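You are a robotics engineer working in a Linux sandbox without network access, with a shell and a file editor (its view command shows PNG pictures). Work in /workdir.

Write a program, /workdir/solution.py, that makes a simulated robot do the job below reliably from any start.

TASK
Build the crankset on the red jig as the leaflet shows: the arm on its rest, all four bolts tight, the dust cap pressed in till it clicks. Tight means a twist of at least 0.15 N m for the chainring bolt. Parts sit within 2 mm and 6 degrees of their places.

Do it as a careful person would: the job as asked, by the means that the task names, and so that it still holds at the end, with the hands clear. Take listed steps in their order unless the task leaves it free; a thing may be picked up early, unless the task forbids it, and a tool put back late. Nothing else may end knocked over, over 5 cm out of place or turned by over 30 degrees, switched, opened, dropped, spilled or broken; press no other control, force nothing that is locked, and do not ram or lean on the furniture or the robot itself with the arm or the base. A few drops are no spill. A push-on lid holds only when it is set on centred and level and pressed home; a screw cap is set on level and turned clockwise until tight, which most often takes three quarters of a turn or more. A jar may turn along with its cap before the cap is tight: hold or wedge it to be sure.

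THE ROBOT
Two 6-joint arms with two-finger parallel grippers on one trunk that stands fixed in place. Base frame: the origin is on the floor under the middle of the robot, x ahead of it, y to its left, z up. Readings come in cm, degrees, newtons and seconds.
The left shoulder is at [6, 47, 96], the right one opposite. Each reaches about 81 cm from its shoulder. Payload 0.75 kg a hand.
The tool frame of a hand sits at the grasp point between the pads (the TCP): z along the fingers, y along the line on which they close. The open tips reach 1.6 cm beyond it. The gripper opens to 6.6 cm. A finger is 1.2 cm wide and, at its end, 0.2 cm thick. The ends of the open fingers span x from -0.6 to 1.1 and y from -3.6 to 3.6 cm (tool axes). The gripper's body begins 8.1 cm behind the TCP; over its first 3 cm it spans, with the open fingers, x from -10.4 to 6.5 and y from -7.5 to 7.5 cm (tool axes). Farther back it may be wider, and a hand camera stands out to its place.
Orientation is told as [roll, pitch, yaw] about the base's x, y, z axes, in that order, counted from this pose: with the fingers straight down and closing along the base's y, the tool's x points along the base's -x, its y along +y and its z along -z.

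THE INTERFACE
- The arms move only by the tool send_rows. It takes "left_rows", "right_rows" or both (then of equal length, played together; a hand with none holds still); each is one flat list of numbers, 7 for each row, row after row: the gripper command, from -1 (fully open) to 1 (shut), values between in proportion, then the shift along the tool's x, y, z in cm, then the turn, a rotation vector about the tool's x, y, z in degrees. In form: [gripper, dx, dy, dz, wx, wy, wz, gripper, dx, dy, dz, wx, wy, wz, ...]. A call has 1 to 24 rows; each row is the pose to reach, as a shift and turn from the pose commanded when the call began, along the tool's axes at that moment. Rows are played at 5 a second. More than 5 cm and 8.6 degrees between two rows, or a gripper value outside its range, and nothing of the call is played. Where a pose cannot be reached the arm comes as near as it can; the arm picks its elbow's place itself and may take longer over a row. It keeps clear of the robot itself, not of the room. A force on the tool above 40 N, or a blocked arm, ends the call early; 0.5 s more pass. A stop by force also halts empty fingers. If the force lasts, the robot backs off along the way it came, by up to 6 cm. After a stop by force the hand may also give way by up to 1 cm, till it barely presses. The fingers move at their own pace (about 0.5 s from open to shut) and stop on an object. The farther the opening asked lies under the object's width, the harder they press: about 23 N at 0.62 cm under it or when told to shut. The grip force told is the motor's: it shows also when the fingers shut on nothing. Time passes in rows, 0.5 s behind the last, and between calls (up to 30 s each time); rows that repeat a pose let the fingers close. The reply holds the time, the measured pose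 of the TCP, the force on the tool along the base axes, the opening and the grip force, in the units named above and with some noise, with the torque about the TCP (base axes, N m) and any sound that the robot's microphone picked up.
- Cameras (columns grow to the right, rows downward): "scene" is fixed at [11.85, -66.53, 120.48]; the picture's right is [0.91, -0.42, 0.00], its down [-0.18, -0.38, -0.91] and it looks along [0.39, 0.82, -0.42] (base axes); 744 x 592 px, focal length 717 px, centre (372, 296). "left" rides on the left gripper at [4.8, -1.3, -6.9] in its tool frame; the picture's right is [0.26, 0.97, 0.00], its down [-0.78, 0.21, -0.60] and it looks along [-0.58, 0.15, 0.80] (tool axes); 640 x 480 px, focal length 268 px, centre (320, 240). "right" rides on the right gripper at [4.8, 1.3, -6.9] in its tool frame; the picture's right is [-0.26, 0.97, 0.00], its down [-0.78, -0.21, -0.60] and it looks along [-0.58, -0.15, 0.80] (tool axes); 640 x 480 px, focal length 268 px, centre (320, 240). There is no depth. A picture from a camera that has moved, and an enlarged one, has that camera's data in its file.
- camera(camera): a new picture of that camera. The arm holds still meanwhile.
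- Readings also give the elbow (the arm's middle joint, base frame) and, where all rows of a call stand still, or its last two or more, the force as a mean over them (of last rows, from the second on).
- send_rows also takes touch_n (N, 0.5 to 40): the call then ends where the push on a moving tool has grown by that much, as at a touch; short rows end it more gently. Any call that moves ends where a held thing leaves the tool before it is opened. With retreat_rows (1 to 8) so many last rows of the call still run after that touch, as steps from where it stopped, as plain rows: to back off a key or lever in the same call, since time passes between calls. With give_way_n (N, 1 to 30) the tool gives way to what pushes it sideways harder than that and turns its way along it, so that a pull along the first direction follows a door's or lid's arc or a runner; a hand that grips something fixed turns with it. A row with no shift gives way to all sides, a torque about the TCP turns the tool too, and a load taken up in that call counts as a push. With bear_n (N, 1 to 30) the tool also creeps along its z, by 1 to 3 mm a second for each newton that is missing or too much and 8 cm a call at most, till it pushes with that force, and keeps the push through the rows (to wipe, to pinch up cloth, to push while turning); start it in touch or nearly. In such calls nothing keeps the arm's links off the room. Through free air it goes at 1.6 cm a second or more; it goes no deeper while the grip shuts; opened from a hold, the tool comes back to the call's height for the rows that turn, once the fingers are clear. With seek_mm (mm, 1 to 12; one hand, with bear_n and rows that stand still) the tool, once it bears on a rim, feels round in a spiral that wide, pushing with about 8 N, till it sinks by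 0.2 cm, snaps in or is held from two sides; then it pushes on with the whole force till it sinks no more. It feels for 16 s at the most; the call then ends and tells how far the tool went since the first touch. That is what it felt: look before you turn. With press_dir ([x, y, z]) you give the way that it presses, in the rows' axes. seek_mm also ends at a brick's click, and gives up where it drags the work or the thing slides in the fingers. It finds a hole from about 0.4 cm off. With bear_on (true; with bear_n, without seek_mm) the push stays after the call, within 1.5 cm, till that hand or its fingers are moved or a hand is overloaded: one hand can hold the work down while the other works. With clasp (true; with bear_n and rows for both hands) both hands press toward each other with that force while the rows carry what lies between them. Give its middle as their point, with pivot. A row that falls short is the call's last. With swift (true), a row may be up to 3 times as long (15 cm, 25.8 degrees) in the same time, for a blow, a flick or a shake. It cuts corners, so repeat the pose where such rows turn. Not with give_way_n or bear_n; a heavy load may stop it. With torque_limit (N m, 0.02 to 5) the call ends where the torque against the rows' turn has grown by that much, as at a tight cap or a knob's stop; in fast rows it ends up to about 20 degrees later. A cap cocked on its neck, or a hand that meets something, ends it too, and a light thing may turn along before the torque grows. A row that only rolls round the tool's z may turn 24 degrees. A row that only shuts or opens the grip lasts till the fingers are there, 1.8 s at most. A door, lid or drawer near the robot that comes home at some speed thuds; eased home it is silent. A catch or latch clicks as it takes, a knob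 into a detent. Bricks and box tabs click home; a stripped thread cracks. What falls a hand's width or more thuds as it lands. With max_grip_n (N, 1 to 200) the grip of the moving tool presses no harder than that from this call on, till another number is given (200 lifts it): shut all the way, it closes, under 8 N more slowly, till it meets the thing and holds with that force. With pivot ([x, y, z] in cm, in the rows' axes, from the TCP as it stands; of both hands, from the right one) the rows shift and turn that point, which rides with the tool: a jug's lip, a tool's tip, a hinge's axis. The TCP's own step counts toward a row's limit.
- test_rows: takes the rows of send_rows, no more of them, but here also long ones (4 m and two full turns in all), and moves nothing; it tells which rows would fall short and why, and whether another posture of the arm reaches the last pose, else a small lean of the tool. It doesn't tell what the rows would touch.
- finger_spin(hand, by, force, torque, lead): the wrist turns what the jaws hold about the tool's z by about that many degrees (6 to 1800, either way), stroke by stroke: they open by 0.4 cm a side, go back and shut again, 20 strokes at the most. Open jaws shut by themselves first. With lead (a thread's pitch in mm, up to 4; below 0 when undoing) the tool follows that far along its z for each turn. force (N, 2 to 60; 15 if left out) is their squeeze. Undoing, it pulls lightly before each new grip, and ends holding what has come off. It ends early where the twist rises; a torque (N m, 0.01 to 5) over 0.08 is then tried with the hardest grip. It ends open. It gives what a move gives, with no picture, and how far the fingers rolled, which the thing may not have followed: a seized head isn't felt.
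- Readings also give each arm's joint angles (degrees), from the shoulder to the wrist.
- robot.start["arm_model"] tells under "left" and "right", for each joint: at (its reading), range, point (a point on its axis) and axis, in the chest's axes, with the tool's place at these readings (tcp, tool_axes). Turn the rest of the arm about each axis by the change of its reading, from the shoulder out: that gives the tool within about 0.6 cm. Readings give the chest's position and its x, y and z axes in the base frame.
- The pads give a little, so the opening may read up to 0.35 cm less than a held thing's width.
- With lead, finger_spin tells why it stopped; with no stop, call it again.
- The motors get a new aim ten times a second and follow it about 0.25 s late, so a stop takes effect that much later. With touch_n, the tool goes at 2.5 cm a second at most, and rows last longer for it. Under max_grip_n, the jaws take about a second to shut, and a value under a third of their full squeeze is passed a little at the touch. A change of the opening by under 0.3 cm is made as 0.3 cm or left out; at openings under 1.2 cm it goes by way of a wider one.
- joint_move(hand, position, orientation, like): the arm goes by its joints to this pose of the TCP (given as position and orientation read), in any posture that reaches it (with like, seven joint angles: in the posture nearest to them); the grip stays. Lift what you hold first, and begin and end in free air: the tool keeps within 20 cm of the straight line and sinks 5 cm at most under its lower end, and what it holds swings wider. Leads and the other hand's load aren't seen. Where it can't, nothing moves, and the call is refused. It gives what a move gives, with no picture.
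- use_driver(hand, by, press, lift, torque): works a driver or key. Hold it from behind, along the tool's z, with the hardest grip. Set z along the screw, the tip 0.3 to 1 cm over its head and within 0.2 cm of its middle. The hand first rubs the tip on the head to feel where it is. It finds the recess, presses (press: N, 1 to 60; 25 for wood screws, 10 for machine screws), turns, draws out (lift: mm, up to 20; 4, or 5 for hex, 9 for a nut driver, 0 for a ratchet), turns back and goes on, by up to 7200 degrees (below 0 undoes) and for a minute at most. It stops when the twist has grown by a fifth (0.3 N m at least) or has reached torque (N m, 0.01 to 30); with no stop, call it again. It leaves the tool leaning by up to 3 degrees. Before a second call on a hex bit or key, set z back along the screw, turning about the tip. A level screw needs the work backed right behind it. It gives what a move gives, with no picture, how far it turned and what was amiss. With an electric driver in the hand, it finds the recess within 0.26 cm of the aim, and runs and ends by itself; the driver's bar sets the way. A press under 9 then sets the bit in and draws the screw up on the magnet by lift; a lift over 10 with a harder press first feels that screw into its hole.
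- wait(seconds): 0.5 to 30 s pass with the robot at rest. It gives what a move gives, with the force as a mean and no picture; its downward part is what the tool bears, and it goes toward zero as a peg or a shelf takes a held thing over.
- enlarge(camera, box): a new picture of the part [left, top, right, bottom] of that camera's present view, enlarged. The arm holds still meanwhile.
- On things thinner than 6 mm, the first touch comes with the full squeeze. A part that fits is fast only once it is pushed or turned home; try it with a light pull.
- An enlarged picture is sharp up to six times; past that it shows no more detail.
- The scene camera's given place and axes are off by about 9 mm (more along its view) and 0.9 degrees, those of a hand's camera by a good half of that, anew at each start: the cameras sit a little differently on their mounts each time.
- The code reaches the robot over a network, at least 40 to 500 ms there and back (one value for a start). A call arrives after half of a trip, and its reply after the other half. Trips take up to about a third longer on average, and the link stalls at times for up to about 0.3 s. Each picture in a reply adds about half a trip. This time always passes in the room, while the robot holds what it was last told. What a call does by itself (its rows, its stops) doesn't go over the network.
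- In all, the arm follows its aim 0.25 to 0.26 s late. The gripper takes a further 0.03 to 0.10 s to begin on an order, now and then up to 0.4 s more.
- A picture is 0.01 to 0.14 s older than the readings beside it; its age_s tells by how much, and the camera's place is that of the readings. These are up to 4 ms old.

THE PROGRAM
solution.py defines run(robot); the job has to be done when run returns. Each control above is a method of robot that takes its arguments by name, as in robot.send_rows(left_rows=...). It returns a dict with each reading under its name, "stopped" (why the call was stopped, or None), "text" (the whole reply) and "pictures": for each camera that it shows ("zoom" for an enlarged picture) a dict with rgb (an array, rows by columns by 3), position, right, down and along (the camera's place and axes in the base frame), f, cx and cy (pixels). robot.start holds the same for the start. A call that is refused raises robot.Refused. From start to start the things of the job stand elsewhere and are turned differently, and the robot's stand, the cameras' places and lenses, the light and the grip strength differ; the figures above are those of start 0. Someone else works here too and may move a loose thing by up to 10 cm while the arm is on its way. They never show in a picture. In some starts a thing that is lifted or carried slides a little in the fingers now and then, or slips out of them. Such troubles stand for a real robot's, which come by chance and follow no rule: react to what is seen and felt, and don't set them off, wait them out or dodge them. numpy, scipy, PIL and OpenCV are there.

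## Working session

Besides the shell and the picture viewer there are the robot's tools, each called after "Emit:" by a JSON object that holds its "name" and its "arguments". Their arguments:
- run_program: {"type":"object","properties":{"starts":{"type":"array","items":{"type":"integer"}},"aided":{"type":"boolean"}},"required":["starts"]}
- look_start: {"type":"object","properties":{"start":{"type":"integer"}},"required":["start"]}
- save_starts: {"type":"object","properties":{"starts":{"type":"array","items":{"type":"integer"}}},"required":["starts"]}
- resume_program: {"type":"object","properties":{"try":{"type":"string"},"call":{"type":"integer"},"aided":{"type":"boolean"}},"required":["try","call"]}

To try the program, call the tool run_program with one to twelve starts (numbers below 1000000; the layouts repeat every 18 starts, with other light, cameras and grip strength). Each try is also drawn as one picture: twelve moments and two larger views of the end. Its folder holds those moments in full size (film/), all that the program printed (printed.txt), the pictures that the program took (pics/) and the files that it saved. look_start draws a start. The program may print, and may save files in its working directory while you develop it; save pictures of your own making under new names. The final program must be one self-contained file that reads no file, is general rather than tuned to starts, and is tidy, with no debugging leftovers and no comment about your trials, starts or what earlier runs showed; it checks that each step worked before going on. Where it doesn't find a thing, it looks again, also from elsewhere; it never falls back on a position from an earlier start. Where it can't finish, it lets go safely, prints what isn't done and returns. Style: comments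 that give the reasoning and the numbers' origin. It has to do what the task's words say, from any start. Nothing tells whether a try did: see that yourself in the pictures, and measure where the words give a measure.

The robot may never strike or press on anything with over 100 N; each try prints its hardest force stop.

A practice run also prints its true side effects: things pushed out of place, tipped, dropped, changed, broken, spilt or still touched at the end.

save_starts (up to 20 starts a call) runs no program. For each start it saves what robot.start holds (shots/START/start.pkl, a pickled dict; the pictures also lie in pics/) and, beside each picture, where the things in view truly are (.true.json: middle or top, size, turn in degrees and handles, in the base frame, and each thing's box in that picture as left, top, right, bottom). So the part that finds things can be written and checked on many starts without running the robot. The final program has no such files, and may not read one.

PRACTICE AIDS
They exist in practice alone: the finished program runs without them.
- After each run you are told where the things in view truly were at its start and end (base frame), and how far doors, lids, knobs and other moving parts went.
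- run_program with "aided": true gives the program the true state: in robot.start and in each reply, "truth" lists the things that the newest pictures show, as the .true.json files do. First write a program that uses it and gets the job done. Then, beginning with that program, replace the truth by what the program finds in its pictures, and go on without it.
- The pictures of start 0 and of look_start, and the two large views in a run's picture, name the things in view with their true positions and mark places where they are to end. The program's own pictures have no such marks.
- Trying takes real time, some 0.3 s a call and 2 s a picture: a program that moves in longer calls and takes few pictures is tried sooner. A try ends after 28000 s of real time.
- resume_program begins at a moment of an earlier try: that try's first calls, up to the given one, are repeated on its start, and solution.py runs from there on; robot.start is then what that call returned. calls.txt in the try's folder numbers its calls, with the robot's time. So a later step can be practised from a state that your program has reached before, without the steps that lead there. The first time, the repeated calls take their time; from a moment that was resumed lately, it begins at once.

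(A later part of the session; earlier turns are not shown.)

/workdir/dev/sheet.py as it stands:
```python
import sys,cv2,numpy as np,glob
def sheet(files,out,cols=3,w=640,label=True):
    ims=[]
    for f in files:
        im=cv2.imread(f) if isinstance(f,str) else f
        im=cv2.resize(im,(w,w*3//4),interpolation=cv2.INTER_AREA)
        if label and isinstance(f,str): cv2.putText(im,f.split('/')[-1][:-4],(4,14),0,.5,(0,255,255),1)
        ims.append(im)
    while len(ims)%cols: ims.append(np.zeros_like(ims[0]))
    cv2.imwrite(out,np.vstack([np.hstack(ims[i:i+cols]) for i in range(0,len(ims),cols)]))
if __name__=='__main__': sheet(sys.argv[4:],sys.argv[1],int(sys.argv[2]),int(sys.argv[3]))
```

```bash
cd /workdir; cat src/e_calib.py src/f_arm.py src/g_survey.py
```

```text
# ---------------------------------------------------------------------------------------------
# Calibration.  The hand lies some degrees from where it is read, and its camera sits loosely.
# The fingers' outlines give the camera's seat; a few views of a fixed slab give the joints' zeros.
# ---------------------------------------------------------------------------------------------

OFFSET_SPREAD = np.array([0.15, 0.15, 0.15, 3.0, 3.0, 3.0])
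MOUNT_SPREAD = np.array([0.45, 0.45, 0.45, 0.35, 0.35, 0.35])
TABLE_GREEN = np.array([0.93, 1.0, 0.915])  # of the square-rooted picture, in white light


def tints(view):
    """Red against green and green against blue, free of brightness."""
    r, g, b = cv2.split(view.image * view.arm.gains)
    total = r + g + b + 0.15
    return (r - g) / total, (g - b) / total


def balance_colours(view):
    """Take the camera's colour cast out: the greenest sixth of a view from above is the table."""
    pixels = view.image[(finger_cover(view) == 0) & (view.image.max(2) > 0.35)][::7]
    green = pixels[:, 1] ** 2 / (pixels[:, 0] ** 1.6 * pixels[:, 2] ** 0.4 + 1e-3)
    table = np.median(pixels[green > np.percentile(green, 84)], 0)
    view.arm.gains = (TABLE_GREEN * table[1] / table).astype(np.float32)


def redness(view):
    warm, yellow = tints(view)
    return np.clip(np.minimum(warm - 0.055, 0.45 * warm - yellow) * 40, -1, 1)


def woodness(view):
    warm, yellow = tints(view)
    return np.clip(np.minimum.reduce([warm - 0.005, yellow - 0.04, yellow - 0.6 * warm]) * 60, -1, 1)


def finger_cover(view):
    """1 where a finger (with a margin) hides the room."""
    cover = np.zeros(view.rgb.shape[:2], np.uint8)
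    for s in (1, -1):
        corners = [(x, s * (view.width / 2 + out), z) for z, xs, outs in
                   ((1.7, (-0.25, 0.9), (-0.08, 0.35)), (-4.5, (-2.5, 2.3), (0.45, 3.4)))
                   for x in xs for out in outs]
        u = view.project(apply(inv(view.arm.mount), corners)).clip(-20000, 20000)
        cv2.fillConvexPoly(cover, cv2.convexHull(u.astype(np.int32)), 1)
    return cover


def seat_camera(view):
    """Set the camera's place on the hand from the black fingers' outlines; give their edge points."""
    light = view.image.max(2)
    dark = np.clip((np.percentile(light, 15) * 1.55 - light) * 15, -1, 1).astype(np.float32)
    maps = [cv2.GaussianBlur(dark, (0, 0), blur) for blur in (10, 5, 2)]
    edges, nominal = finger_edges(view.width), inv(nominal_mount(view.arm.side))
    _, n = view.trace(nominal, edges)

    def score(steps, stage):
        m, k = nominal @ from_steps(steps), int(3 * stage)
        u = view.project(edges[:, :3] @ m[:, :3, :3].transpose(0, 2, 1) + m[:, None, :3, 3])
        gap = n * (10, 6, 3)[k]
        return (sample(maps[k], u - gap) - sample(maps[k], u + gap)).mean(1)

    steps = climb(score, (0.45, 0.45, 0.45, 0.2, 0.2, 0.2), 600, 7)
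    for reach in (6, 4, 2, 2):
        u, n = view.trace(nominal @ from_steps(steps), edges)
        found, ok = view.nearest_edges(u, n, reach, light)

        def misses(s):
            u = view.project(apply(nominal @ from_steps(s), edges[ok, :3]))
            return np.r_[((u - found[ok]) * n[ok]).sum(1) / max(0.4, reach / 5), s / MOUNT_SPREAD]

        steps = least_squares(misses, steps, loss="cauchy").x
    view.arm.mount = inv(nominal @ from_steps(steps))
    return view, edges[ok, :3], found[ok], n[ok]


def slab_guess(view, colour, corners, top):
    """Rough pose of a slab from the largest patch of its colour; its long side runs along y."""
    patch = ((colour(view) > 0) & (finger_cover(view) == 0)).astype(np.uint8)
    patch = cv2.morphologyEx(patch, cv2.MORPH_OPEN, np.ones((7, 7), np.uint8))
    count, labels, stats, _ = cv2.connectedComponentsWithStats(patch)
    best = None
    for i in np.flatnonzero(stats[1:, cv2.CC_STAT_AREA] > 500) + 1:
        points = view.on_level(np.argwhere(labels == i)[::5, ::-1], TABLE + top)
        points = points[norm(points - view.camera[:3, 3], axis=1) < 60]
        if len(points) > 100 and (best is None or len(points) > len(best)):
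            best = points
    if best is None:
        return None
    middle = np.percentile(best, (2, 98), 0).mean(0)
    return flat(middle[0], middle[1], TABLE, -90) @ shift(-corners[:, 0].mean())


def find_slab(view, colour, shape, corners, top, guess, spread, sway):
    """Match a slab's colour along its rim, then fit its edges.  The camera may sway by `sway`."""
    inside = (colour(view) * (1 - finger_cover(view))).astype(np.float32)
    maps = [cv2.GaussianBlur(inside, (0, 0), blur) for blur in (7, 3, 1.5)]
    rim = prism(corners, top, top, corners.mean(0), 14, 0.03)
    outward = np.cross(rim[:, 3:], UP)
    wrist = shift(*wrist_of(view.tool))
    spreads = np.array([spread, spread, 0.1 + 0.1 * sway, 1.5 * spread, sway, sway, sway])

    def poses(s):
        zero = np.zeros((len(s), 3))
        return (wrist @ from_steps(np.c_[zero, s[:, 4:]]) @ inv(wrist) @ guess
                @ from_steps(np.c_[s[:, :3], zero[:, :2], s[:, 3]]))

    def score(s, stage):
        k, m = int(3 * stage), inv(view.camera) @ poses(s)
        gap = outward * (1.2, 0.7, 0.4)[k]
        points = np.vstack([rim[:, :3] - gap, rim[:, :3] + gap, rim[:, :3] + gap - top * UP])
        u = view.project(points @ m[:, :3, :3].transpose(0, 2, 1) + m[:, None, :3, 3])
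        v = sample(maps[k], u, cv2.BORDER_CONSTANT).reshape(len(s), 3, -1)
        return (v[:, 0] - np.minimum(v[:, 1], v[:, 2])).mean(1) - 0.004 * ((s / spreads) ** 2).sum(1)

    pose = poses(climb(score, spreads, 700, 9)[None])[0]
    loose = np.array([0.3, 0.3, 0.3, 0.8, 0.8, 0.8]) * min(1, 0.3 + sway)
    return find(view, shape, pose, loose, 4 * loose, 700)


def calibrate(arm, fingers, fits, pose):
    """Joint zeros, camera seat and the slab's level pose that explain all the edge points."""
    nominal = nominal_mount(arm.side)
    start = np.r_[arm.offsets, to_steps(inv(nominal) @ arm.mount), pose[:3, 3], yaw_of(pose)]

    def misses(x, sigma):
        mount, slab = nominal @ from_steps(x[6:12]), flat(*x[12:])
        arm.set_offsets(x[:6])
        view, points, found, n = fingers
        out = [((view.project(apply(inv(mount), points)) - found) * n).sum(1) / 0.5]
        for view, points, found, n in (f.sights[0] for f in fits):
            m = inv(view.tool @ mount) @ slab
            out.append(((view.project(apply(m, points)) - found) * n).sum(1) / sigma)
        # The robust loss must not discount the priors, so each is given in many small shares.
        priors = np.r_[x[:6] / OFFSET_SPREAD, x[6:12] / MOUNT_SPREAD, (x[14] - TABLE) / 0.3]
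        return np.concatenate(out + [np.tile(priors / 3, 40)])

    for sigma in (20, 3, 0.7):
        start = least_squares(misses, start, loss="cauchy", args=(sigma,), max_nfev=25).x
    arm.mount = nominal @ from_steps(start[6:12])
    left = misses(start, 1.0)[len(fingers[1]):]
    parts = np.split(left, np.cumsum([len(f.sights[0][1]) for f in fits]))[:-1]
    return flat(*start[12:]), [float(np.median(np.abs(p))) for p in parts]


# ---------------------------------------------------------------------------------------------
# Moving.  Each soft joint stops short of its command by an angle that depends on the way it
# last ran (friction), so commands lead the wanted angle by that much; the leads are learned.
# ---------------------------------------------------------------------------------------------

FULL_STRETCH = 60.3  # of 60.6 from shoulder to wrist
EASY_STRETCH = 58.6
PLAY = np.array([0.16, 0.96, 0.5, 0.15, 0.18, 0.18])  # half the friction band of each joint
STILL = np.array([0.02, 0.02, 0.03, 0.05, 0.04, 0.1])  # smaller steps are not worth making
FINE_JOINTS = [1, 3, 4, 5]
TIP = np.array([0.32, 0.0, 1.6])  # midway between the fingers' ends, in the tool frame


class Arm(Model):
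    def __init__(self, robot, side):
        super().__init__(side)
        self.robot = robot
        self.bias, self.opening, self.learned = np.zeros(3), 6.6, np.zeros(6)
        self.take(robot.start)
        self.aim = self.reading

    def take(self, reply):
        self.reply = reply
        self.reading = read_pose(reply, self.side)
        self.width = reply[self.side + "_width"]
        self.q = backward(self.shoulder, shift(*self.bias) @ self.reading)

    @property
    def tool(self):
        return self.true_pose(self.q)

    def stretch(self, tool):
        return norm(wrist_of(tool) - self.base)

    def bearing(self, point):
        return np.degrees(np.arctan2(point[1] - self.base[1], point[0] - self.base[0]))

    def slack(self, q):
        """The command under which each joint rests amid its friction band: weight pulls it down."""
        reach = norm((wrist_of(forward(self.shoulder, q)) - self.shoulder)[:2])
        return q + self.learned + np.array([0, -0.025 * reach, -0.5, 0, 0.08, 0])

    def view_from(self, picture):
        """A picture's data tell the hand's pose without the readings' small steady error."""
        view = View(self, picture)
        error = forward(self.shoulder, view.q)[:3, 3] - self.reading[:3, 3] - self.bias
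        self.bias = self.bias + (0.15 if self.bias.any() else 1) * error.clip(-0.1, 0.1)
        self.q = view.q
        return view

    def look(self):
        view = self.view_from(self.robot.camera(camera=self.side)["pictures"][self.side])
        self.lens = view.f, view.centre
        return view

    def zoom(self, points, most=6.0):
        """An enlarged picture that just holds these points."""
        f, centre = self.lens
        p = apply(inv(self.tool @ self.mount), np.reshape(points, (-1, 3)))
        u = centre + f * p[:, :2] / np.maximum(p[:, 2:], 1.0)
        size = np.array([640, 480])
        half = size * np.clip((np.ptp(u, axis=0) / size).max(), 1 / most, 1) / 2
        middle = np.clip((u.min(0) + u.max(0)) / 2, half, size - half)
        box = [int(round(x)) for x in (*(middle - half), *(middle + half))]
        return self.view_from(self.robot.enlarge(camera=self.side, box=box)["pictures"]["zoom"])

    def anchor(self, tool=None):
        """Rows count from a command that is never told; an absolute move makes it known."""
        aim = forward(self.shoulder, self.slack(self.q if tool is None else self.joints_for(tool)))
        angles = Rotation.from_matrix((aim @ FINGERS_DOWN)[:3, :3]).as_euler("xyz", degrees=True)
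        self.take(self.robot.joint_move(hand=self.side, position=aim[:3, 3].tolist(),
                                        orientation=angles.tolist(),
                                        like=list(self.reply[self.side + "_joint angles"])))
        self.aim = aim

    def send(self, aims, **options):
        """Play commanded poses, one to a row or more if it is long, in as few calls as can be."""
        poses = [self.aim]
        for aim in aims:
            last, step = poses[-1], to_steps(inv(poses[-1]) @ aim)
            count = int(max(norm(step[:3]) / 4.9, norm(step[3:]) / 8.5)) + 1
            poses += [last @ from_steps(step * (i + 1) / count) for i in range(count)]
        for first in range(1, len(poses), 24):
            part = poses[first:first + 24]
            rows = [[float(np.clip(1 - self.opening / 3.3, -1, 1)), *to_steps(inv(self.aim) @ pose)]
                    for pose in part]
            self.take(self.robot.send_rows(**{self.side + "_rows": np.ravel(rows).tolist()},
                                           **options))
            self.aim = part[-1]
            if self.reply["stopped"]:
                self.aim = forward(self.shoulder, self.slack(self.q))
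                return self.reply["stopped"]
        return None

    def between(self, start, end, pace):
        """Poses from start to end, `pace` cm or 2.4 times as many degrees apart at most."""
        move = end[:3, 3] - start[:3, 3]
        spin = to_steps(inv(start) @ end)[3:]
        count = max(norm(move) / pace, norm(spin) / min(7.4, 2.4 * pace))
        # The last steps are short, so that the lagging arm cuts no corner and does not overshoot.
        times = np.arange(1, np.ceil(count) + 1) / max(np.ceil(count), 1) if count > 1 else [1.0]
        if norm(move) > 1.5 and pace > 1:
            times = np.r_[times[:-1], 1 - 0.4 / len(times), 1 - 0.12 / len(times), 1]
        poses = [shift(*(t * move)) @ start @ from_steps(np.r_[0, 0, 0, t * spin]) for t in times]
        for i, pose in enumerate(poses):
            out = wrist_of(pose) - self.base
            poses[i] = shift(*(out * min(0, FULL_STRETCH / norm(out) - 1))) @ pose
        return poses

    def route(self, targets, pace):
        poses, here = [], self.tool
        for target in targets:
            qa, qb = self.joints_for(here), self.joints_for(target)
            if abs(qa[5] - qb[5]) > 140:  # the short way round might pass the wrist's stop
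                middle = self.true_pose((qa + qb) / 2)
                middle[:3, 3] = (here[:3, 3] + target[:3, 3]) / 2
                poses, here = poses + self.between(here, middle, pace), middle
            poses, here = poses + self.between(here, target, pace), target
        return poses

    def commands(self, poses):
        """Commands that lead each joint by its friction, and the way in which each ran last."""
        aims, turning_point, way = [], self.q.copy(), np.zeros(6)
        for pose in poses:
            q = self.joints_for(pose)
            step = q - turning_point
            runs = (np.abs(step) > STILL) | (step * way > 0)
            way = np.where(runs, np.sign(step), way)
            turning_point = np.where(runs, q, turning_point)
            aims.append(forward(self.shoulder, self.slack(q) + way * PLAY))
        return aims, way

    def go(self, *targets, pace=3.4, opening=None, free=True, **options):
        """Straight lines through the targets.  In free air, what is missed is learned."""
        before, poses = self.q, self.route(targets, pace)
        aims, way = self.commands(poses)
        self.opening = self.opening if opening is None else opening
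        stopped = self.send(aims, **options)
        if free and not stopped:
            wanted = self.joints_for(poses[-1])
            ran = (way != 0) & (np.abs(wanted - before) > 0.3)
            self.learned = self.learned + 0.3 * ran * np.clip(wanted - self.q, -1.5, 1.5)
            self.robot.notes.append(("go", self.side, before, wanted, self.q, way, backward(self.shoulder, self.aim), self.reply["time"]))  # DEV
        return stopped

    def fine_step(self, point, miss):
        """Joint steps that shift `point` (tool frame) and turn the heading by `miss`.

        The waist and the elbow stay put: their long levers make their steps too coarse.
        """
        tool, slopes, step = self.tool, [], np.zeros(6)
        for joint in FINE_JOINTS:
            other = self.true_pose(self.q + 0.01 * np.eye(6)[joint])
            slopes.append(self.miss(other, point, tool) / 0.01)
        step[FINE_JOINTS] = np.linalg.solve(np.array(slopes).T, miss)
        return step

    def miss(self, target, point, tool=None):
        """The shift of `point` and the turn about the upright that lead to the target."""
        tool = self.tool if tool is None else tool
        return np.r_[apply(target, point) - apply(tool, point), to_steps(target @ inv(tool))[5]]

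    def grip(self, opening, rows=1, **options):
        self.opening = opening
        return self.send([self.aim] * rows, **options)

    def least_lean(self, point, heading, back=0.0, lean=0.0, stretch=EASY_STRETCH):
        """The least lean, from `lean` on, at which the fingers' ends reach `back` short of it."""
        for lean in np.arange(lean, 62):
            if self.stretch(reach_to(point, heading, lean, back)) <= stretch:
                return lean
        return None

    def viewpoint(self, point, distance, swing=0.0, lean=0.0):
        """A pose that points at `point` from a distance, turned by up to `swing` from straight."""
        for share in (1, 0.7, 0.4, 0):
            heading = self.bearing(point) + share * swing
            found = self.least_lean(point, heading, distance, lean)
            if found is not None and (found < lean + 30 or share == 0):
                return reach_to(point, heading, found, distance)
        return self.viewpoint(point, distance + 4, 0, lean)


def reach_to(point, heading, lean, back=0.0):
    """The tool pose with the fingers' ends at `point`, or `back` short of it."""
    return shift(*point) @ tool_axes(heading, lean) @ shift(*(-TIP - back * UP))


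def raised(pose, height):
    return shift(0, 0, height) @ pose


class Tapper:
    """Sets a held part down again and again.  Each move lands some 0.5 mm off at random, more
    than most fits allow, so the mean miss is trimmed away and a lucky tap goes in."""

    def __init__(self, arm, target, point):
        self.arm, self.point, self.target, self.count = arm, point, target, 0
        self.command = arm.slack(arm.q + arm.fine_step(point, arm.miss(target, point)))
        self.down = arm.fine_step(point, [0, 0, -1, 0])
        self.last = arm.slack(arm.q)

    def aim_at(self, target):
        self.command = self.command + self.arm.fine_step(
            self.point, self.arm.miss(target, self.point, self.target))
        self.target = target

    def level(self, depth, way, command=None):
        command = self.command if command is None else command
        return command + depth * self.down + way * PLAY[1] * np.eye(6)[1]

    def play(self, commands, **options):
        self.arm.send([forward(self.arm.shoulder, c) for c in commands], **options)
        return self.arm.miss(self.target, self.point)

    def tap(self, lift, press):
        """Up by `lift`, over, and down till `press` under the target; gives what is missing."""
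        rows = [self.level(-lift, -1, self.last)] * (self.count > 0) + [self.level(-lift, -1)]
        miss = self.play(rows + [self.level(depth, 1) for depth in (-lift / 2, 0.05, press)])
        self.last, self.count = self.command, self.count + 1
        gain = max(0.35, 0.9 / self.count)
        self.command = self.command + self.arm.fine_step(self.point, miss * (gain, gain, 0, gain))
        if miss[2] < -0.12:  # it has not come down yet
            self.command = self.command - miss[2] * self.down
        return miss


def learn_arm(arm, colour, shape, corners, top, sights):
    """Calibrate an arm on a slab and give the slab's pose.  sights: (point, distance, swing, lean)."""
    view = arm.view_from(arm.robot.start["pictures"][arm.side])
    arm.lens = view.f, view.centre
    fingers = seat_camera(view)
    balance_colours(view)
    arm.anchor()
    pose = slab_guess(view, colour, corners, top)
    fits = [find_slab(view, colour, shape, corners, top, pose, 4, 2.5)]
    pose, _ = calibrate(arm, fingers, fits, pose)
    for i, (point, distance, swing, lean) in enumerate(sights):
        arm.go(arm.viewpoint(apply(pose, point), distance, swing, lean))
        view = arm.look()
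        fits.append(find_slab(view, colour, shape, corners, top, pose, *((1.5, 1.0) if i == 0 else (0.5, 0.4))))
        pose, misses = calibrate(arm, fingers, fits, pose)
    print(arm.side, arm.offsets, pose[:3, 3], round(yaw_of(pose), 1), np.array(misses), np.array([f.share for f in fits]))  # DEV
    return pose


JIG_SIGHTS = (((5, 0, 1), 16, 0, 8), ((1, 0, 4), 7, 45, 0), ((1, 0, 4), 7, -45, 0), ((0, 0, 4), 6, 0, 25))
BOARD_SIGHTS = (((0, 0, 2), 22, -25, 10), ((-9, -3, 2), 12, 20, 0), ((6, -5, 2), 14, -45, 0), ((-4, -4, 2), 13, -20, 28))
```

```bash
cd /workdir; cat dev/off.py dev/log.py dev/mk.sh dev/e7.py dev/e8.py; cat /tmp/t.py
```

```text
"""offline harness: loads the modules of src/ and logged pictures"""
import pickle,glob,sys,time,os
for _f in sorted(glob.glob('/workdir/src/[a-y]_*.py')): exec(compile(open(_f).read(),_f,'exec'))
np.set_printoptions(precision=2,suppress=True,linewidth=170)
sys.path.insert(0,'/workdir/dev')
from sheet import sheet
OArm=Model
def loadrun(d):
    arms={s:OArm(s) for s in('left','right')}; V=[]
    for i,(n,k,r) in enumerate(pickle.load(open(d+'/log.pkl','rb'))):
        if 'left_position' in r:
            for s in arms: arms[s].width=r[s+'_width']
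        for c,p in r['pictures'].items():
            c2=k.get('camera',c)
            if c2=='scene': continue
            v=View(arms[c2],p); v.zoom=c=='zoom'; v.truth=r.get('truth'); v.call=i; V.append(v)
    return arms,V
def canvas(v,k=1,gamma=1.):
    im=np.ascontiguousarray(v.rgb[...,::-1])
    if gamma!=1: im=(255*(im/255.)**gamma).astype('u1')
    return cv2.resize(im,None,fx=k,fy=k,interpolation=cv2.INTER_CUBIC) if k!=1 else im.copy()
def dots(im,u,k=1,col=(0,255,255),r=12):
    for a in u:
        if np.abs(a).max()<3000: cv2.circle(im,(int(((a[0]+.5)*k-.5)*16),int(((a[1]+.5)*k-.5)*16)),r,col,-1,cv2.LINE_AA,4)
    return im
def draw(v,shape,pose,k=1,im=None,col=(0,255,255),gamma=1.,txt=None):
    if im is None: im=canvas(v,k,gamma)
    e=v.edges_of(shape,pose); dots(im,v.pixels(apply(pose,e[:,:3])),k,col,16)
    if txt: cv2.putText(im,txt,(5,25),0,.8,(255,255,0),2)
    return im
def top(v,pose,x0,x1,y0,y1,z,s,grid=1):
    X,Y=np.meshgrid(np.arange(x0,x1,1/s),np.arange(y1,y0,-1/s))
    im=sample(canvas(v,1,.7),v.pixels(apply(pose,np.stack([X,Y,0*X+z],-1))),cv2.BORDER_CONSTANT)
    if grid:
        for x in np.arange(np.ceil(x0),x1,grid):
            for y in np.arange(np.ceil(y0),y1,grid): cv2.circle(im,(int(round((x-x0)*s)),int(round((y1-y)*s))),2 if x==0 or y==0 else 1,(255,255,0),-1)
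    return im
def fitdims(items,make,dims,keys,rounds=(5,4,3,2,2,2,2),verbose=True):
    """items: [views, pose, spread]; joint GN over poses and dims (make(dims)->shape with fixed point count apart from hiding)"""
    for reach in rounds:
        H=np.eye(len(keys))/.3**2; G=np.zeros(len(keys)); K=[]
        for it in items:
            views,pose,spread=it[:3]
            if len(it)<4: it.append(pose)
            rows=[]
            for v in views:
                eye=apply(inv(pose),v.camera[:3,3]); E=make(dims,eye,False); vis=make(dims,eye,True)
                ok=np.isin(E.view([('',float)]*6)[:,0],vis.view([('',float)]*6)[:,0])&v.shows(apply(pose,E[:,:3]))
                m=inv(v.camera)@pose; u,n=v.trace(m,E); q,o=v.nearest_edges(u,n,reach); ok&=o
                f=lambda m,E:((v.project(apply(m,E[ok,:3]))-q[ok])*n[ok]).sum(1)
                r=f(m,E); w=1/np.sqrt(max(.5,reach/4)**2+r**2)*min(1,(60/max(1,len(r)))**.5)
                Jp=[(f(m@from_steps(np.eye(6)[i]*1e-3),E)-r)/1e-3 for i in range(6)]; Js=[]
                for k in keys:
                    E2=make({**dims,k:dims[k]+1e-4},eye,False); Js.append((f(m,E2)-r)/1e-4 if len(E2)==len(E) else 0*r)
                rows.append(np.c_[np.array(Jp).T,np.array(Js).T,r]*w[:,None])
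            rows.append(np.c_[np.diag(1/np.array(spread)),np.zeros((6,len(keys))),to_steps(inv(it[3])@pose)/spread])
            B=np.vstack(rows); k=np.linalg.lstsq(B[:,:6],B[:,6:],rcond=None)[0]; Z=B[:,6:]-B[:,:6]@k
            H+=Z[:,:-1].T@Z[:,:-1]; G+=Z[:,:-1].T@Z[:,-1]; K.append(k)
        d=-np.linalg.solve(H,G)
        for k,x in zip(keys,d): dims[k]+=x
        for it,k in zip(items,K): it[1]=it[1]@from_steps(-k@np.r_[d,1])
    if verbose: print({k:'%.3f(%.3f)'%(dims[k],s) for k,s in zip(keys,np.sqrt(np.diag(inv(H))))})
    return dims
def survey(k):
    arms,V=loadrun(f'/workdir/runs/004_start{k}'); C=pickle.load(open('/workdir/dev/cal4.pkl','rb')); P={}
    for s,a in arms.items(): o,a.mount,a.gains,P[s]=C[k,s]; a.set_offsets(o)
    return arms,V,P['left'],P['right']
def truth(v,name): return [t for t in v.truth if t['name']==name]
COL=dict(k=(0,0,0),r=(0,0,255),g=(0,160,0),b=(255,0,0),m=(255,0,255),c=(200,200,0),y=(0,180,220))
def plot(series,xl,yl,w=260,h=240,step=None,title='',line=False):
    im=np.full((h,w,3),255,'u1'); f=lambda x,y:(int((x-xl[0])/(xl[1]-xl[0])*w),int((yl[1]-y)/(yl[1]-yl[0])*h))
    step=step or (yl[1]-yl[0])/8
    for y in np.arange(np.ceil(yl[0]/step)*step,yl[1],step):
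        cv2.line(im,f(xl[0],y),f(xl[1],y),(120,)*3 if abs(y)<1e-9 else (220,)*3); cv2.putText(im,'%g'%round(y,3),f(xl[0],y),0,.33,(0,0,0))
    cv2.line(im,f(0,yl[0]),f(0,yl[1]),(120,)*3); cv2.rectangle(im,(0,0),(w-1,h-1),(0,0,0)); cv2.putText(im,title,(40,12),0,.4,(0,0,0))
    for X,Y,c in series:
        P=[f(x,np.clip(y,*yl)) for x,y in zip(X,Y)]
        for p in P: cv2.circle(im,p,2,COL[c],-1)
        if line: cv2.polylines(im,[np.array(P)],False,COL[c])
    return im
def loadlog(d):
    f=open(d+'/log.pk','rb'); out=[]
    while True:
        try: out.append(pickle.load(f))
        except Exception: return out
class Run:
    """pictures of a run by call number, with the arms' calibration as noted by show()"""
    def __init__(s,d):
        d=d if d.startswith('/') else '/workdir/runs/'+d
        s.log=loadlog(d); s.notes=pickle.load(open(d+'/notes.pkl','rb')); s.shows=[n for n in s.notes if n[0]=='show']; s.arms={k:Model(k) for k in('left','right')}
        for n in s.shows: a=s.arms[n[3]]; a.set_offsets(n[4]); a.mount,a.gains=n[5],n[6]
        s.pics=[i for i,(n,k,r) in enumerate(s.log) if r['pictures']]
    def view(s,i,side=None):
        n,k,r=s.log[i]; side=side or k['camera']; p=dict(r['pictures'].get(side) or r['pictures']['zoom']); p['rgb']=cv2.imdecode(p['rgb'],1)
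        a=s.arms[side]; a.width=next(x[2][side+'_width'] for x in s.log[i::-1] if side+'_width' in x[2])
        v=View(a,p); v.truth=r.get('truth'); v.call=i; return v
def ball(p,r): return np.asarray(p)+r*np.vstack([np.eye(3),-np.eye(3)])
import json
def layout(k):
    T=json.load(open(f'/workdir/shots/{k}/pics/000_scene.true.json'))['things']
    b=np.array([t['centre'] for t in T if t['name']=='chainring bolt']); s=np.array([t['centre'] for t in T if t['name']=='chainring spacer']); c=[t for t in T if t['name']=='crank'][0]
    d=s[np.argmin(s[:,1])]-s[np.argmax(s[:,1])]; yaw=np.degrees(np.arctan2(d[1],d[0]))
    B=flat(*b.mean(0)[:2],74,yaw)@shift(12.1,5.7); return T,B
JIGS={0:(58.2,27),1:(52.8,21.5),2:(57.7,27.8),3:(53.6,22.5),4:(53,12),5:(47.1,27.6),6:(49.6,6),7:(47.3,15.5),8:(63,11.4),9:(49.6,11.7),10:(53.3,6.5),11:(48.6,16.8),12:(48.2,5),13:(49.4,17.2),14:(58.8,20.8),15:(59.2,21.8),16:(49.1,13.2),17:(57.5,21.3)}
import pickle, time
np.set_printoptions(precision=2,suppress=True,linewidth=170)
def light(r):
    r=dict(r); r['pictures']={c:{**p,'rgb':cv2.imencode('.jpg',np.ascontiguousarray(p['rgb']),[cv2.IMWRITE_JPEG_QUALITY,97,cv2.IMWRITE_JPEG_SAMPLING_FACTOR,0x111111])[1]} for c,p in r.get('pictures',{}).items()}; return r
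class Log:
    def __init__(s,robot):
        s.r=robot; s.f=open('log.pk','wb'); pickle.dump(('start',{},light(robot.start)),s.f); s.start=robot.start; s.Refused=robot.Refused; s.last=robot.start; s.notes=[]; s.truth=robot.start.get('truth'); s.n=0
        global ROBOT; ROBOT=s
    def __getattr__(s,n):
        f=getattr(s.r,n)
        def g(**k):
            r=f(**k); pickle.dump((n,k,light(r)),s.f); s.f.flush(); s.n+=1
            if 'left_position' in r: s.last=r
            if r.get('truth'): s.truth=r['truth']
            return r
        return g
    def things(s,name): return [t for t in s.truth or () if t['name']==name]
    def nearest(s,name,p): return min(s.things(name),key=lambda t:norm(np.array(t['centre'])-p),default=None)
    def save(s):
        pickle.dump(s.notes,open('notes.pkl','wb'))
_D=open('dbg.txt','w')
def dbg(*a): print('[%d %.0f]'%(ROBOT.n,ROBOT.last['time']),*[round(float(x),3) if isinstance(x,(float,np.floating)) else x for x in a],file=_D,flush=True)
def canvas(v,gamma=.7):
    return (255*(np.ascontiguousarray(v.rgb[...,::-1])/255.)**gamma).astype('u1')
def show(name,v,*items):
    im=canvas(v)
    for (shape,pose),col in zip(items,((0,255,255),(255,255,0),(255,0,255),(0,255,0),(0,0,255))*3):
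        e=v.edges_of(shape,pose)
        for a in v.pixels(apply(pose,e[:,:3])): cv2.circle(im,(int(a[0]*16),int(a[1]*16)),18,col,-1,cv2.LINE_AA,4)
    cv2.imwrite('v%04d_%s.jpg'%(ROBOT.n,name),im)
    ROBOT.notes.append(('show',name,ROBOT.n,v.arm.side,v.arm.offsets,v.arm.mount,v.arm.gains,[p for s,p in items]))
def ball(p,r): return np.asarray(p)+r*np.vstack([np.eye(3),-np.eye(3)])
#!/bin/bash
cd /workdir; cat src/[a-y]_*.py dev/log.py "$@" > solution.py; python3 -m py_compile solution.py
def run(robot):
    robot=Log(robot)
    try:
        L=Arm(robot,'left'); nuts=robot.things('sleeve nut')
        J=learn_arm(L,redness,jig_shape,PLATE,PLATE_TOP,JIG_SIGHTS)
        t=min([t for t in nuts if t['tilt']<5],key=lambda t:norm(np.array(t['centre'])-L.base))
        N=flat(*t['centre'][:2],t['foot_top_z'][0]+J[2,3]-74,0)
        post=J@shift(*HOLES[3]+POST_TOP*UP); hp=L.bearing(post[:3,3])
        L.go(raised(L.tool,4),L.viewpoint(N[:3,3]+UP,5)); v=L.zoom(ball(N[:3,3]+UP,3.5))
        f=max((find(v,nut_shape,p,[.08,.08,.03,.1,.1,8]) for p in scan(v,nut_shape,N,2.2,(0,20,40))),key=lambda f:f.share); N=f.pose; show('nut',v,(nut_shape,N)); dbg('nut',t['centre'],N[:3,3],f.share,robot.nearest('sleeve nut',N[:3,3]))
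        g=apply(N,(0,0,.6)); h=L.bearing(g); h+=wrap(hp-(yaw_of(post)+30)+yaw_of(N)-h,60)
        lean=max(L.least_lean(g,h),L.least_lean(post[:3,3]+UP,hp,stretch=57)); dbg('lean',lean)
        G=reach_to(g,h,lean); L.go(raised(G,2.5),raised(G,.5),opening=2.6,pace=2)
        T=Tapper(L,G,TIP)
        for i in range(3):
            m=T.play([T.level(0,1)]); dbg('settle',m)
            if norm(m[:3])<.12: break
            T.command=T.command+L.fine_step(TIP,m*.9)
        v=L.zoom(ball(N[:3,3]+.8*UP,1.2)); f=find(v,nut_shape,N,[.1,.1,.05,.1,.1,3]); show('pre',v,(nut_shape,f.pose)); dbg('pre',f.share,to_steps(inv(N)@f.pose)); N=f.pose
        L.grip(0); H0=inv(L.tool)@N; N=L.tool@shift(0,-H0[1,3],0)@H0
        v=L.zoom(ball(N[:3,3]+.8*UP,1.2)); f=find(v,nut_shape,N,[.02,.02,.01,.3,.3,2]); show('held',v,(nut_shape,f.pose)); dbg('held',f.share,H0[:3,3],to_steps(inv(N)@f.pose)); N=f.pose
        H=inv(v.tool)@N; dbg('width',L.width,L.reply['left_grip_force'],H[:3,3])
        want=post@turn(2,30); want=want@turn(2,yaw_of(N)+hp-h-yaw_of(want)-wrap(yaw_of(N)+hp-h-yaw_of(want),60))
        L.go(raised(L.tool,9),raised(want@inv(H),4),raised(want@inv(H),1.0))
        for i in range(9):
            v=L.zoom(np.vstack([ball(post[:3,3],1.4),ball(apply(L.tool@H,(0,0,.9)),1)]))
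            fn=find(v,nut_shape,v.tool@H,[.02,.02,.01,.5,.5,1]); fp=find(v,post_shape,post,[.06,.06,.03,.1,.1,.3])
            show('hover',v,(nut_shape,v.tool@H),(post_shape,fp.pose)); t=robot.nearest('sleeve nut',post[:3,3])
            dbg('hover',i,fn.share,fp.share,'dH',to_steps(inv(v.tool@H)@fn.pose),'dp',fp.pose[:3,3]-post[:3,3],'tilt',t['tilt'],tilt_of(v.tool@H),'yaw',wrap(t['yaw']-30-yaw_of(v.tool@H),60) if 'yaw' in t else t)
            W=shift(*(fp.pose[:3,3]-post[:3,3]))@want
            T=Tapper(L,W@inv(H),H[:3,3])
            for k in range(12):
                m=T.tap(.3,.4); dbg('   tap',k,turn(2,-hp)[:3,:3]@m[:3]*10,m[3]); robot.notes.append(('tap',i,k,turn(2,-hp)[:3,:3]@m[:3]*10,m[3],L.tool@H))
                if m[2]>.14: break
            if i<8: L.go(raised(want@inv(H),1.0),pace=.5,free=False)
        L.grip(2.4); L.go(raised(L.tool,3)); v=L.zoom(ball(post[:3,3]+.5*UP,1.5)); show('end',v)
    finally: robot.save()
def settle(A,G,point=TIP,tol=.12,n=3):
    T=Tapper(A,G,point)
    for i in range(n):
        m=A.miss(G,point)
        if norm(m[:3])<tol: break
        if i: T.command=T.command+A.fine_step(point,m*.9)
        T.play([T.level(0,-np.sign(m[2])*(abs(m[2])>.05))])
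    return A.miss(G,point)
def run(robot):
    robot=Log(robot)
    try:
        R=Arm(robot,'right'); TT={n:robot.things(n) for n in('sleeve nut','dust cap','chainring bolt','chainring spacer','crank')}
        B=learn_arm(R,woodness,board_shape,BOARD,BOARD_TOP,BOARD_SIGHTS); robot.notes.append(('B',B))
        def see(name,p,dist,swing,lean,r,full=False):
            P=R.viewpoint(p,dist,swing,lean); R.go(raised(R.tool,max(0,86-R.tool[2,3])),raised(P,max(0,86-P[2,3])),P)
            if full: show(name,R.look())
            if r: show(name,R.zoom(ball(p,r)))
        hub=apply(B,(-10.6,4.6,4.5))
        see('crank',apply(B,(-4,4.6,4)),9,0,0,0,True); see('crank',apply(B,(-4,4.6,4)),7,-40,30,0,True)
        for sw,le in((0,0),(50,20),(-50,20),(0,45)): see('hub',hub,5,sw,le,2.6,True)
        see('end',apply(B,(4,4.6,4.5)),5,0,25,4)
        b=apply(B,(-10.1,-7.8,3.5)); s=apply(B,(1.9,-3.6,2.9))
        for le in(0,42): see('bolt',b,2.5,0,le,1.3)
        for le in(0,42): see('spacer',s,2.5,0,le,1.1)
        for t in TT['dust cap']+[t for t in TT['sleeve nut'] if t['tilt']>20]:
            if norm(np.array(t['centre'])-R.base)<72:
                for le in(0,40): see(t['name'][-3:],np.array(t['centre']),4,0,le,2)
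        g=apply(B,(-10.1,-7.8,3.35)); h=R.bearing(g); G=reach_to(g,h,R.least_lean(g,h))
        R.go(raised(R.tool,5),raised(G,6),raised(G,1.5),opening=2.6); R.go(raised(G,.2),pace=1); dbg(settle(R,G)); show('boltpre',R.zoom(ball(g,1.3))); R.grip(0); dbg('w',R.width,R.reply['right_grip_force']); show('boltheld',R.zoom(ball(g,1.3)))
        H=inv(R.tool)@flat(*apply(B,(-10.1,-7.8,2.0)))
        R.go(raised(R.tool,3),pace=1); show('boltup',R.zoom(ball(apply(R.tool@H,UP),1.3)))
        W=flat(*apply(B,(-6,-8,1.7))); G=W@inv(H); R.go(raised(G,4),raised(G,.6)); T=Tapper(R,G,H[:3,3]); dbg(T.tap(.3,.3)); show('boltdown',R.zoom(ball(W[:3,3]+UP,1.3))); R.grip(2.6); R.go(raised(R.tool,3),pace=1)
        for le in(0,20,45): see('boltfree',W[:3,3]+UP,3,0,le,1.3)
    finally: robot.save()
exec(open('dev/off.py').read())
def make(d,eye,hide):
    sp=[]
    for hole,a in zip(HOLES,HOLE_ANGLES):
        m=turn(2,a); t=np.radians(d['ta']); 
        p=np.array([5.2+d['rl']*np.sin(t),d['rl']*np.cos(t),0]); q=p+2.6*np.array([-np.cos(t),np.sin(t),0]); F=np.array([1,-1,1])
        sp+=[moved(m,np.vstack([segment(q*F,p*F,7),arc((5.2,0,0),d['rl'],10,-80,80),segment(p,q,7)]))]
    sp=np.vstack([plate(np.vstack(sp),d['s0'],d['ts'],eye)]+[plate(arc(h,d['rh'],14,360,0),0,d['th'],eye) for h in HOLES])
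    arm=np.vstack([segment((2,-d['w0'],0),(17,-d['re'],0),26,.02),arc((d['L'],0,0),d['re'],10,-85,85),segment((17,d['re'],0),(2,d['w0'],0),26,.02)])
    arm=plate(arm,d['a0'],d['a1'],eye); ped=plate(arc((d['L'],0,0),d['rp'],14,360,0),d['a0'],d['a1'],eye)
    hub=np.vstack([arc((0,0,d['H']),d['rb'],30),arc((0,0,d['H']),d['ri'],30)])
    if hide:
        body=([(0,0,1),(0,0,-1),(-1,0,0),(1,0,0),(.04,1,0),(.04,-1,0)],[(0,0,2.6),(0,0,1.1),(0,0,0),(18,0,0),(0,1.9,0),(0,-1.9,0)])
        sp=unhidden(sp[~behind(sp[:,:3],eye,body,.1)],eye,[(0,0,2.0,.6,2.7)]); sp=sp[(sp[:,2]>.3)|(norm(sp[:,None,:2]-HOLES[:,:2],axis=2).min(1)>.8)]; ped=ped[ped[:,2]>2]
    return np.vstack([sp,arm,ped,hub])
dims=dict(ta=8,rl=1.0,s0=0.02,ts=.55,th=.6,rh=.53,w0=1.82,re=1.2,L=17,a0=1.15,a1=2.4,rp=.7,H=2.7,rb=1.87,ri=1.17)
items=[]; sh=lambda e:make(dims,e,True)
for run in('011_start6','011_start12'):
    R=Run(run); B=[n for n in R.notes if n[0]=='B'][0][1]; C=B@shift(-10.45,4.6,2.5)
    for n in R.shows:
        if n[1] in('crank','hub','end'):
            v=R.view(n[2]); r=next(x[2] for x in R.log[n[2]::-1] if 'right_joint angles' in x[2])
            if r['right_joint angles'][5]<5 or r['stopped']: continue
            if v.f>400:
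                items[-1][0].append(v); continue
            f=find(v,sh,C,[.2,.2,.1,.3,.3,.5]); items.append([[v],f.pose,[.5,.5,.5,1,1,1]]); print(run,n[2],round(f.share,2),to_steps(inv(B)@f.pose))
fitdims(items,make,dims,[k for k in dims if k not in('s0',)])
ims=[]
for it in items:
    f=fit(it[0],sh,it[1],[.1,.1,.1,1,1,1]); print(round(f.share,2),end=' ')
    for v in it[0]: ims.append(draw(v,sh,f.pose,gamma=.6))
cv2.imwrite('/tmp/a.png',np.vstack([np.hstack(ims[:3]),np.hstack(ims[3:6]),np.hstack(ims[6:9])]))
```

View /workdir/start0/pics/000_scene.png

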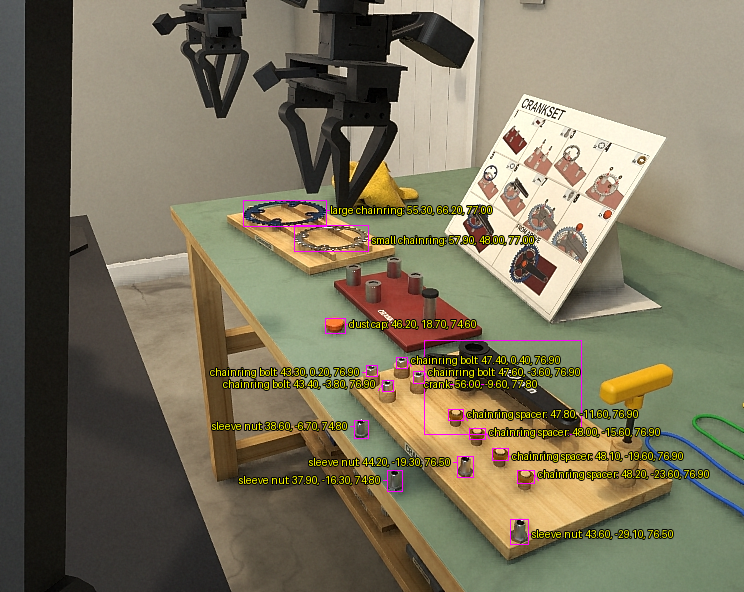

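```bash
cd /workdir; ls runs/011_start6/*.jpg runs/011_start12/*.jpg | tr '\n' ' '; cat runs/011_start6/dbg.txt runs/011_start12/dbg.txt; python3 dev/sheet.py /tmp/a.png 4 400 $(ls runs/011_start6/v*_{bolt,spacer,cap,nut}.jpg runs/011_start12/v*_{bolt,spacer,cap,nut}.jpg 2>/dev/null)
```

```text
runs/011_start12/v0011_crank.jpg runs/011_start12/v0013_crank.jpg runs/011_start12/v0015_hub.jpg runs/011_start12/v0016_hub.jpg runs/011_start12/v0018_hub.jpg runs/011_start12/v0019_hub.jpg runs/011_start12/v0021_hub.jpg runs/011_start12/v0022_hub.jpg runs/011_start12/v0024_hub.jpg runs/011_start12/v0025_hub.jpg runs/011_start12/v0027_end.jpg runs/011_start12/v0029_bolt.jpg runs/011_start12/v0031_bolt.jpg runs/011_start12/v0033_spacer.jpg runs/011_start12/v0035_spacer.jpg runs/011_start12/v0037_cap.jpg runs/011_start12/v0042_cap.jpg runs/011_start12/v0045_nut.jpg runs/011_start12/v0048_nut.jpg runs/011_start12/v0055_boltpre.jpg runs/011_start12/v0057_boltheld.jpg runs/011_start12/v0059_boltup.jpg runs/011_start12/v0062_boltdown.jpg runs/011_start12/v0066_boltfree.jpg runs/011_start12/v0068_boltfree.jpg runs/011_start12/v0070_boltfree.jpg runs/011_start6/v0011_crank.jpg runs/011_start6/v0013_crank.jpg runs/011_start6/v0015_hub.jpg runs/011_start6/v0016_hub.jpg runs/011_start6/v0018_hub.jpg runs/011_start6/v0019_hub.jpg runs/011_start6/v0021_hub.jpg runs/011_start6/v0022_hub.jpg runs/011_start6/v0024_hub.jpg runs/011_start6/v0025_hub.jpg runs/011_start6/v0027_end.jpg runs/011_start6/v0029_bolt.jpg runs/011_start6/v0031_bolt.jpg runs/011_start6/v0034_spacer.jpg runs/011_start6/v0036_spacer.jpg runs/011_start6/v0039_cap.jpg runs/011_start6/v0041_cap.jpg runs/011_start6/v0044_nut.jpg runs/011_start6/v0048_nut.jpg runs/011_start6/v0055_boltpre.jpg runs/011_start6/v0057_boltheld.jpg runs/011_start6/v0059_boltup.jpg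 runs/011_start6/v0062_boltdown.jpg runs/011_start6/v0066_boltfree.jpg runs/011_start6/v0068_boltfree.jpg runs/011_start6/v0070_boltfree.jpg [54 106] [  1.51 -10.53 -14.44   5.62]
[56 108] w 0.0 25.6
[61 114] [ 0.26 -0.07  2.99 -0.34]
[54 93] [ 3.3  44.17 -3.21 48.14]
[56 95] w 0.0 25.9
[61 98] [-0.45 -2.32 -3.31  1.98]
```

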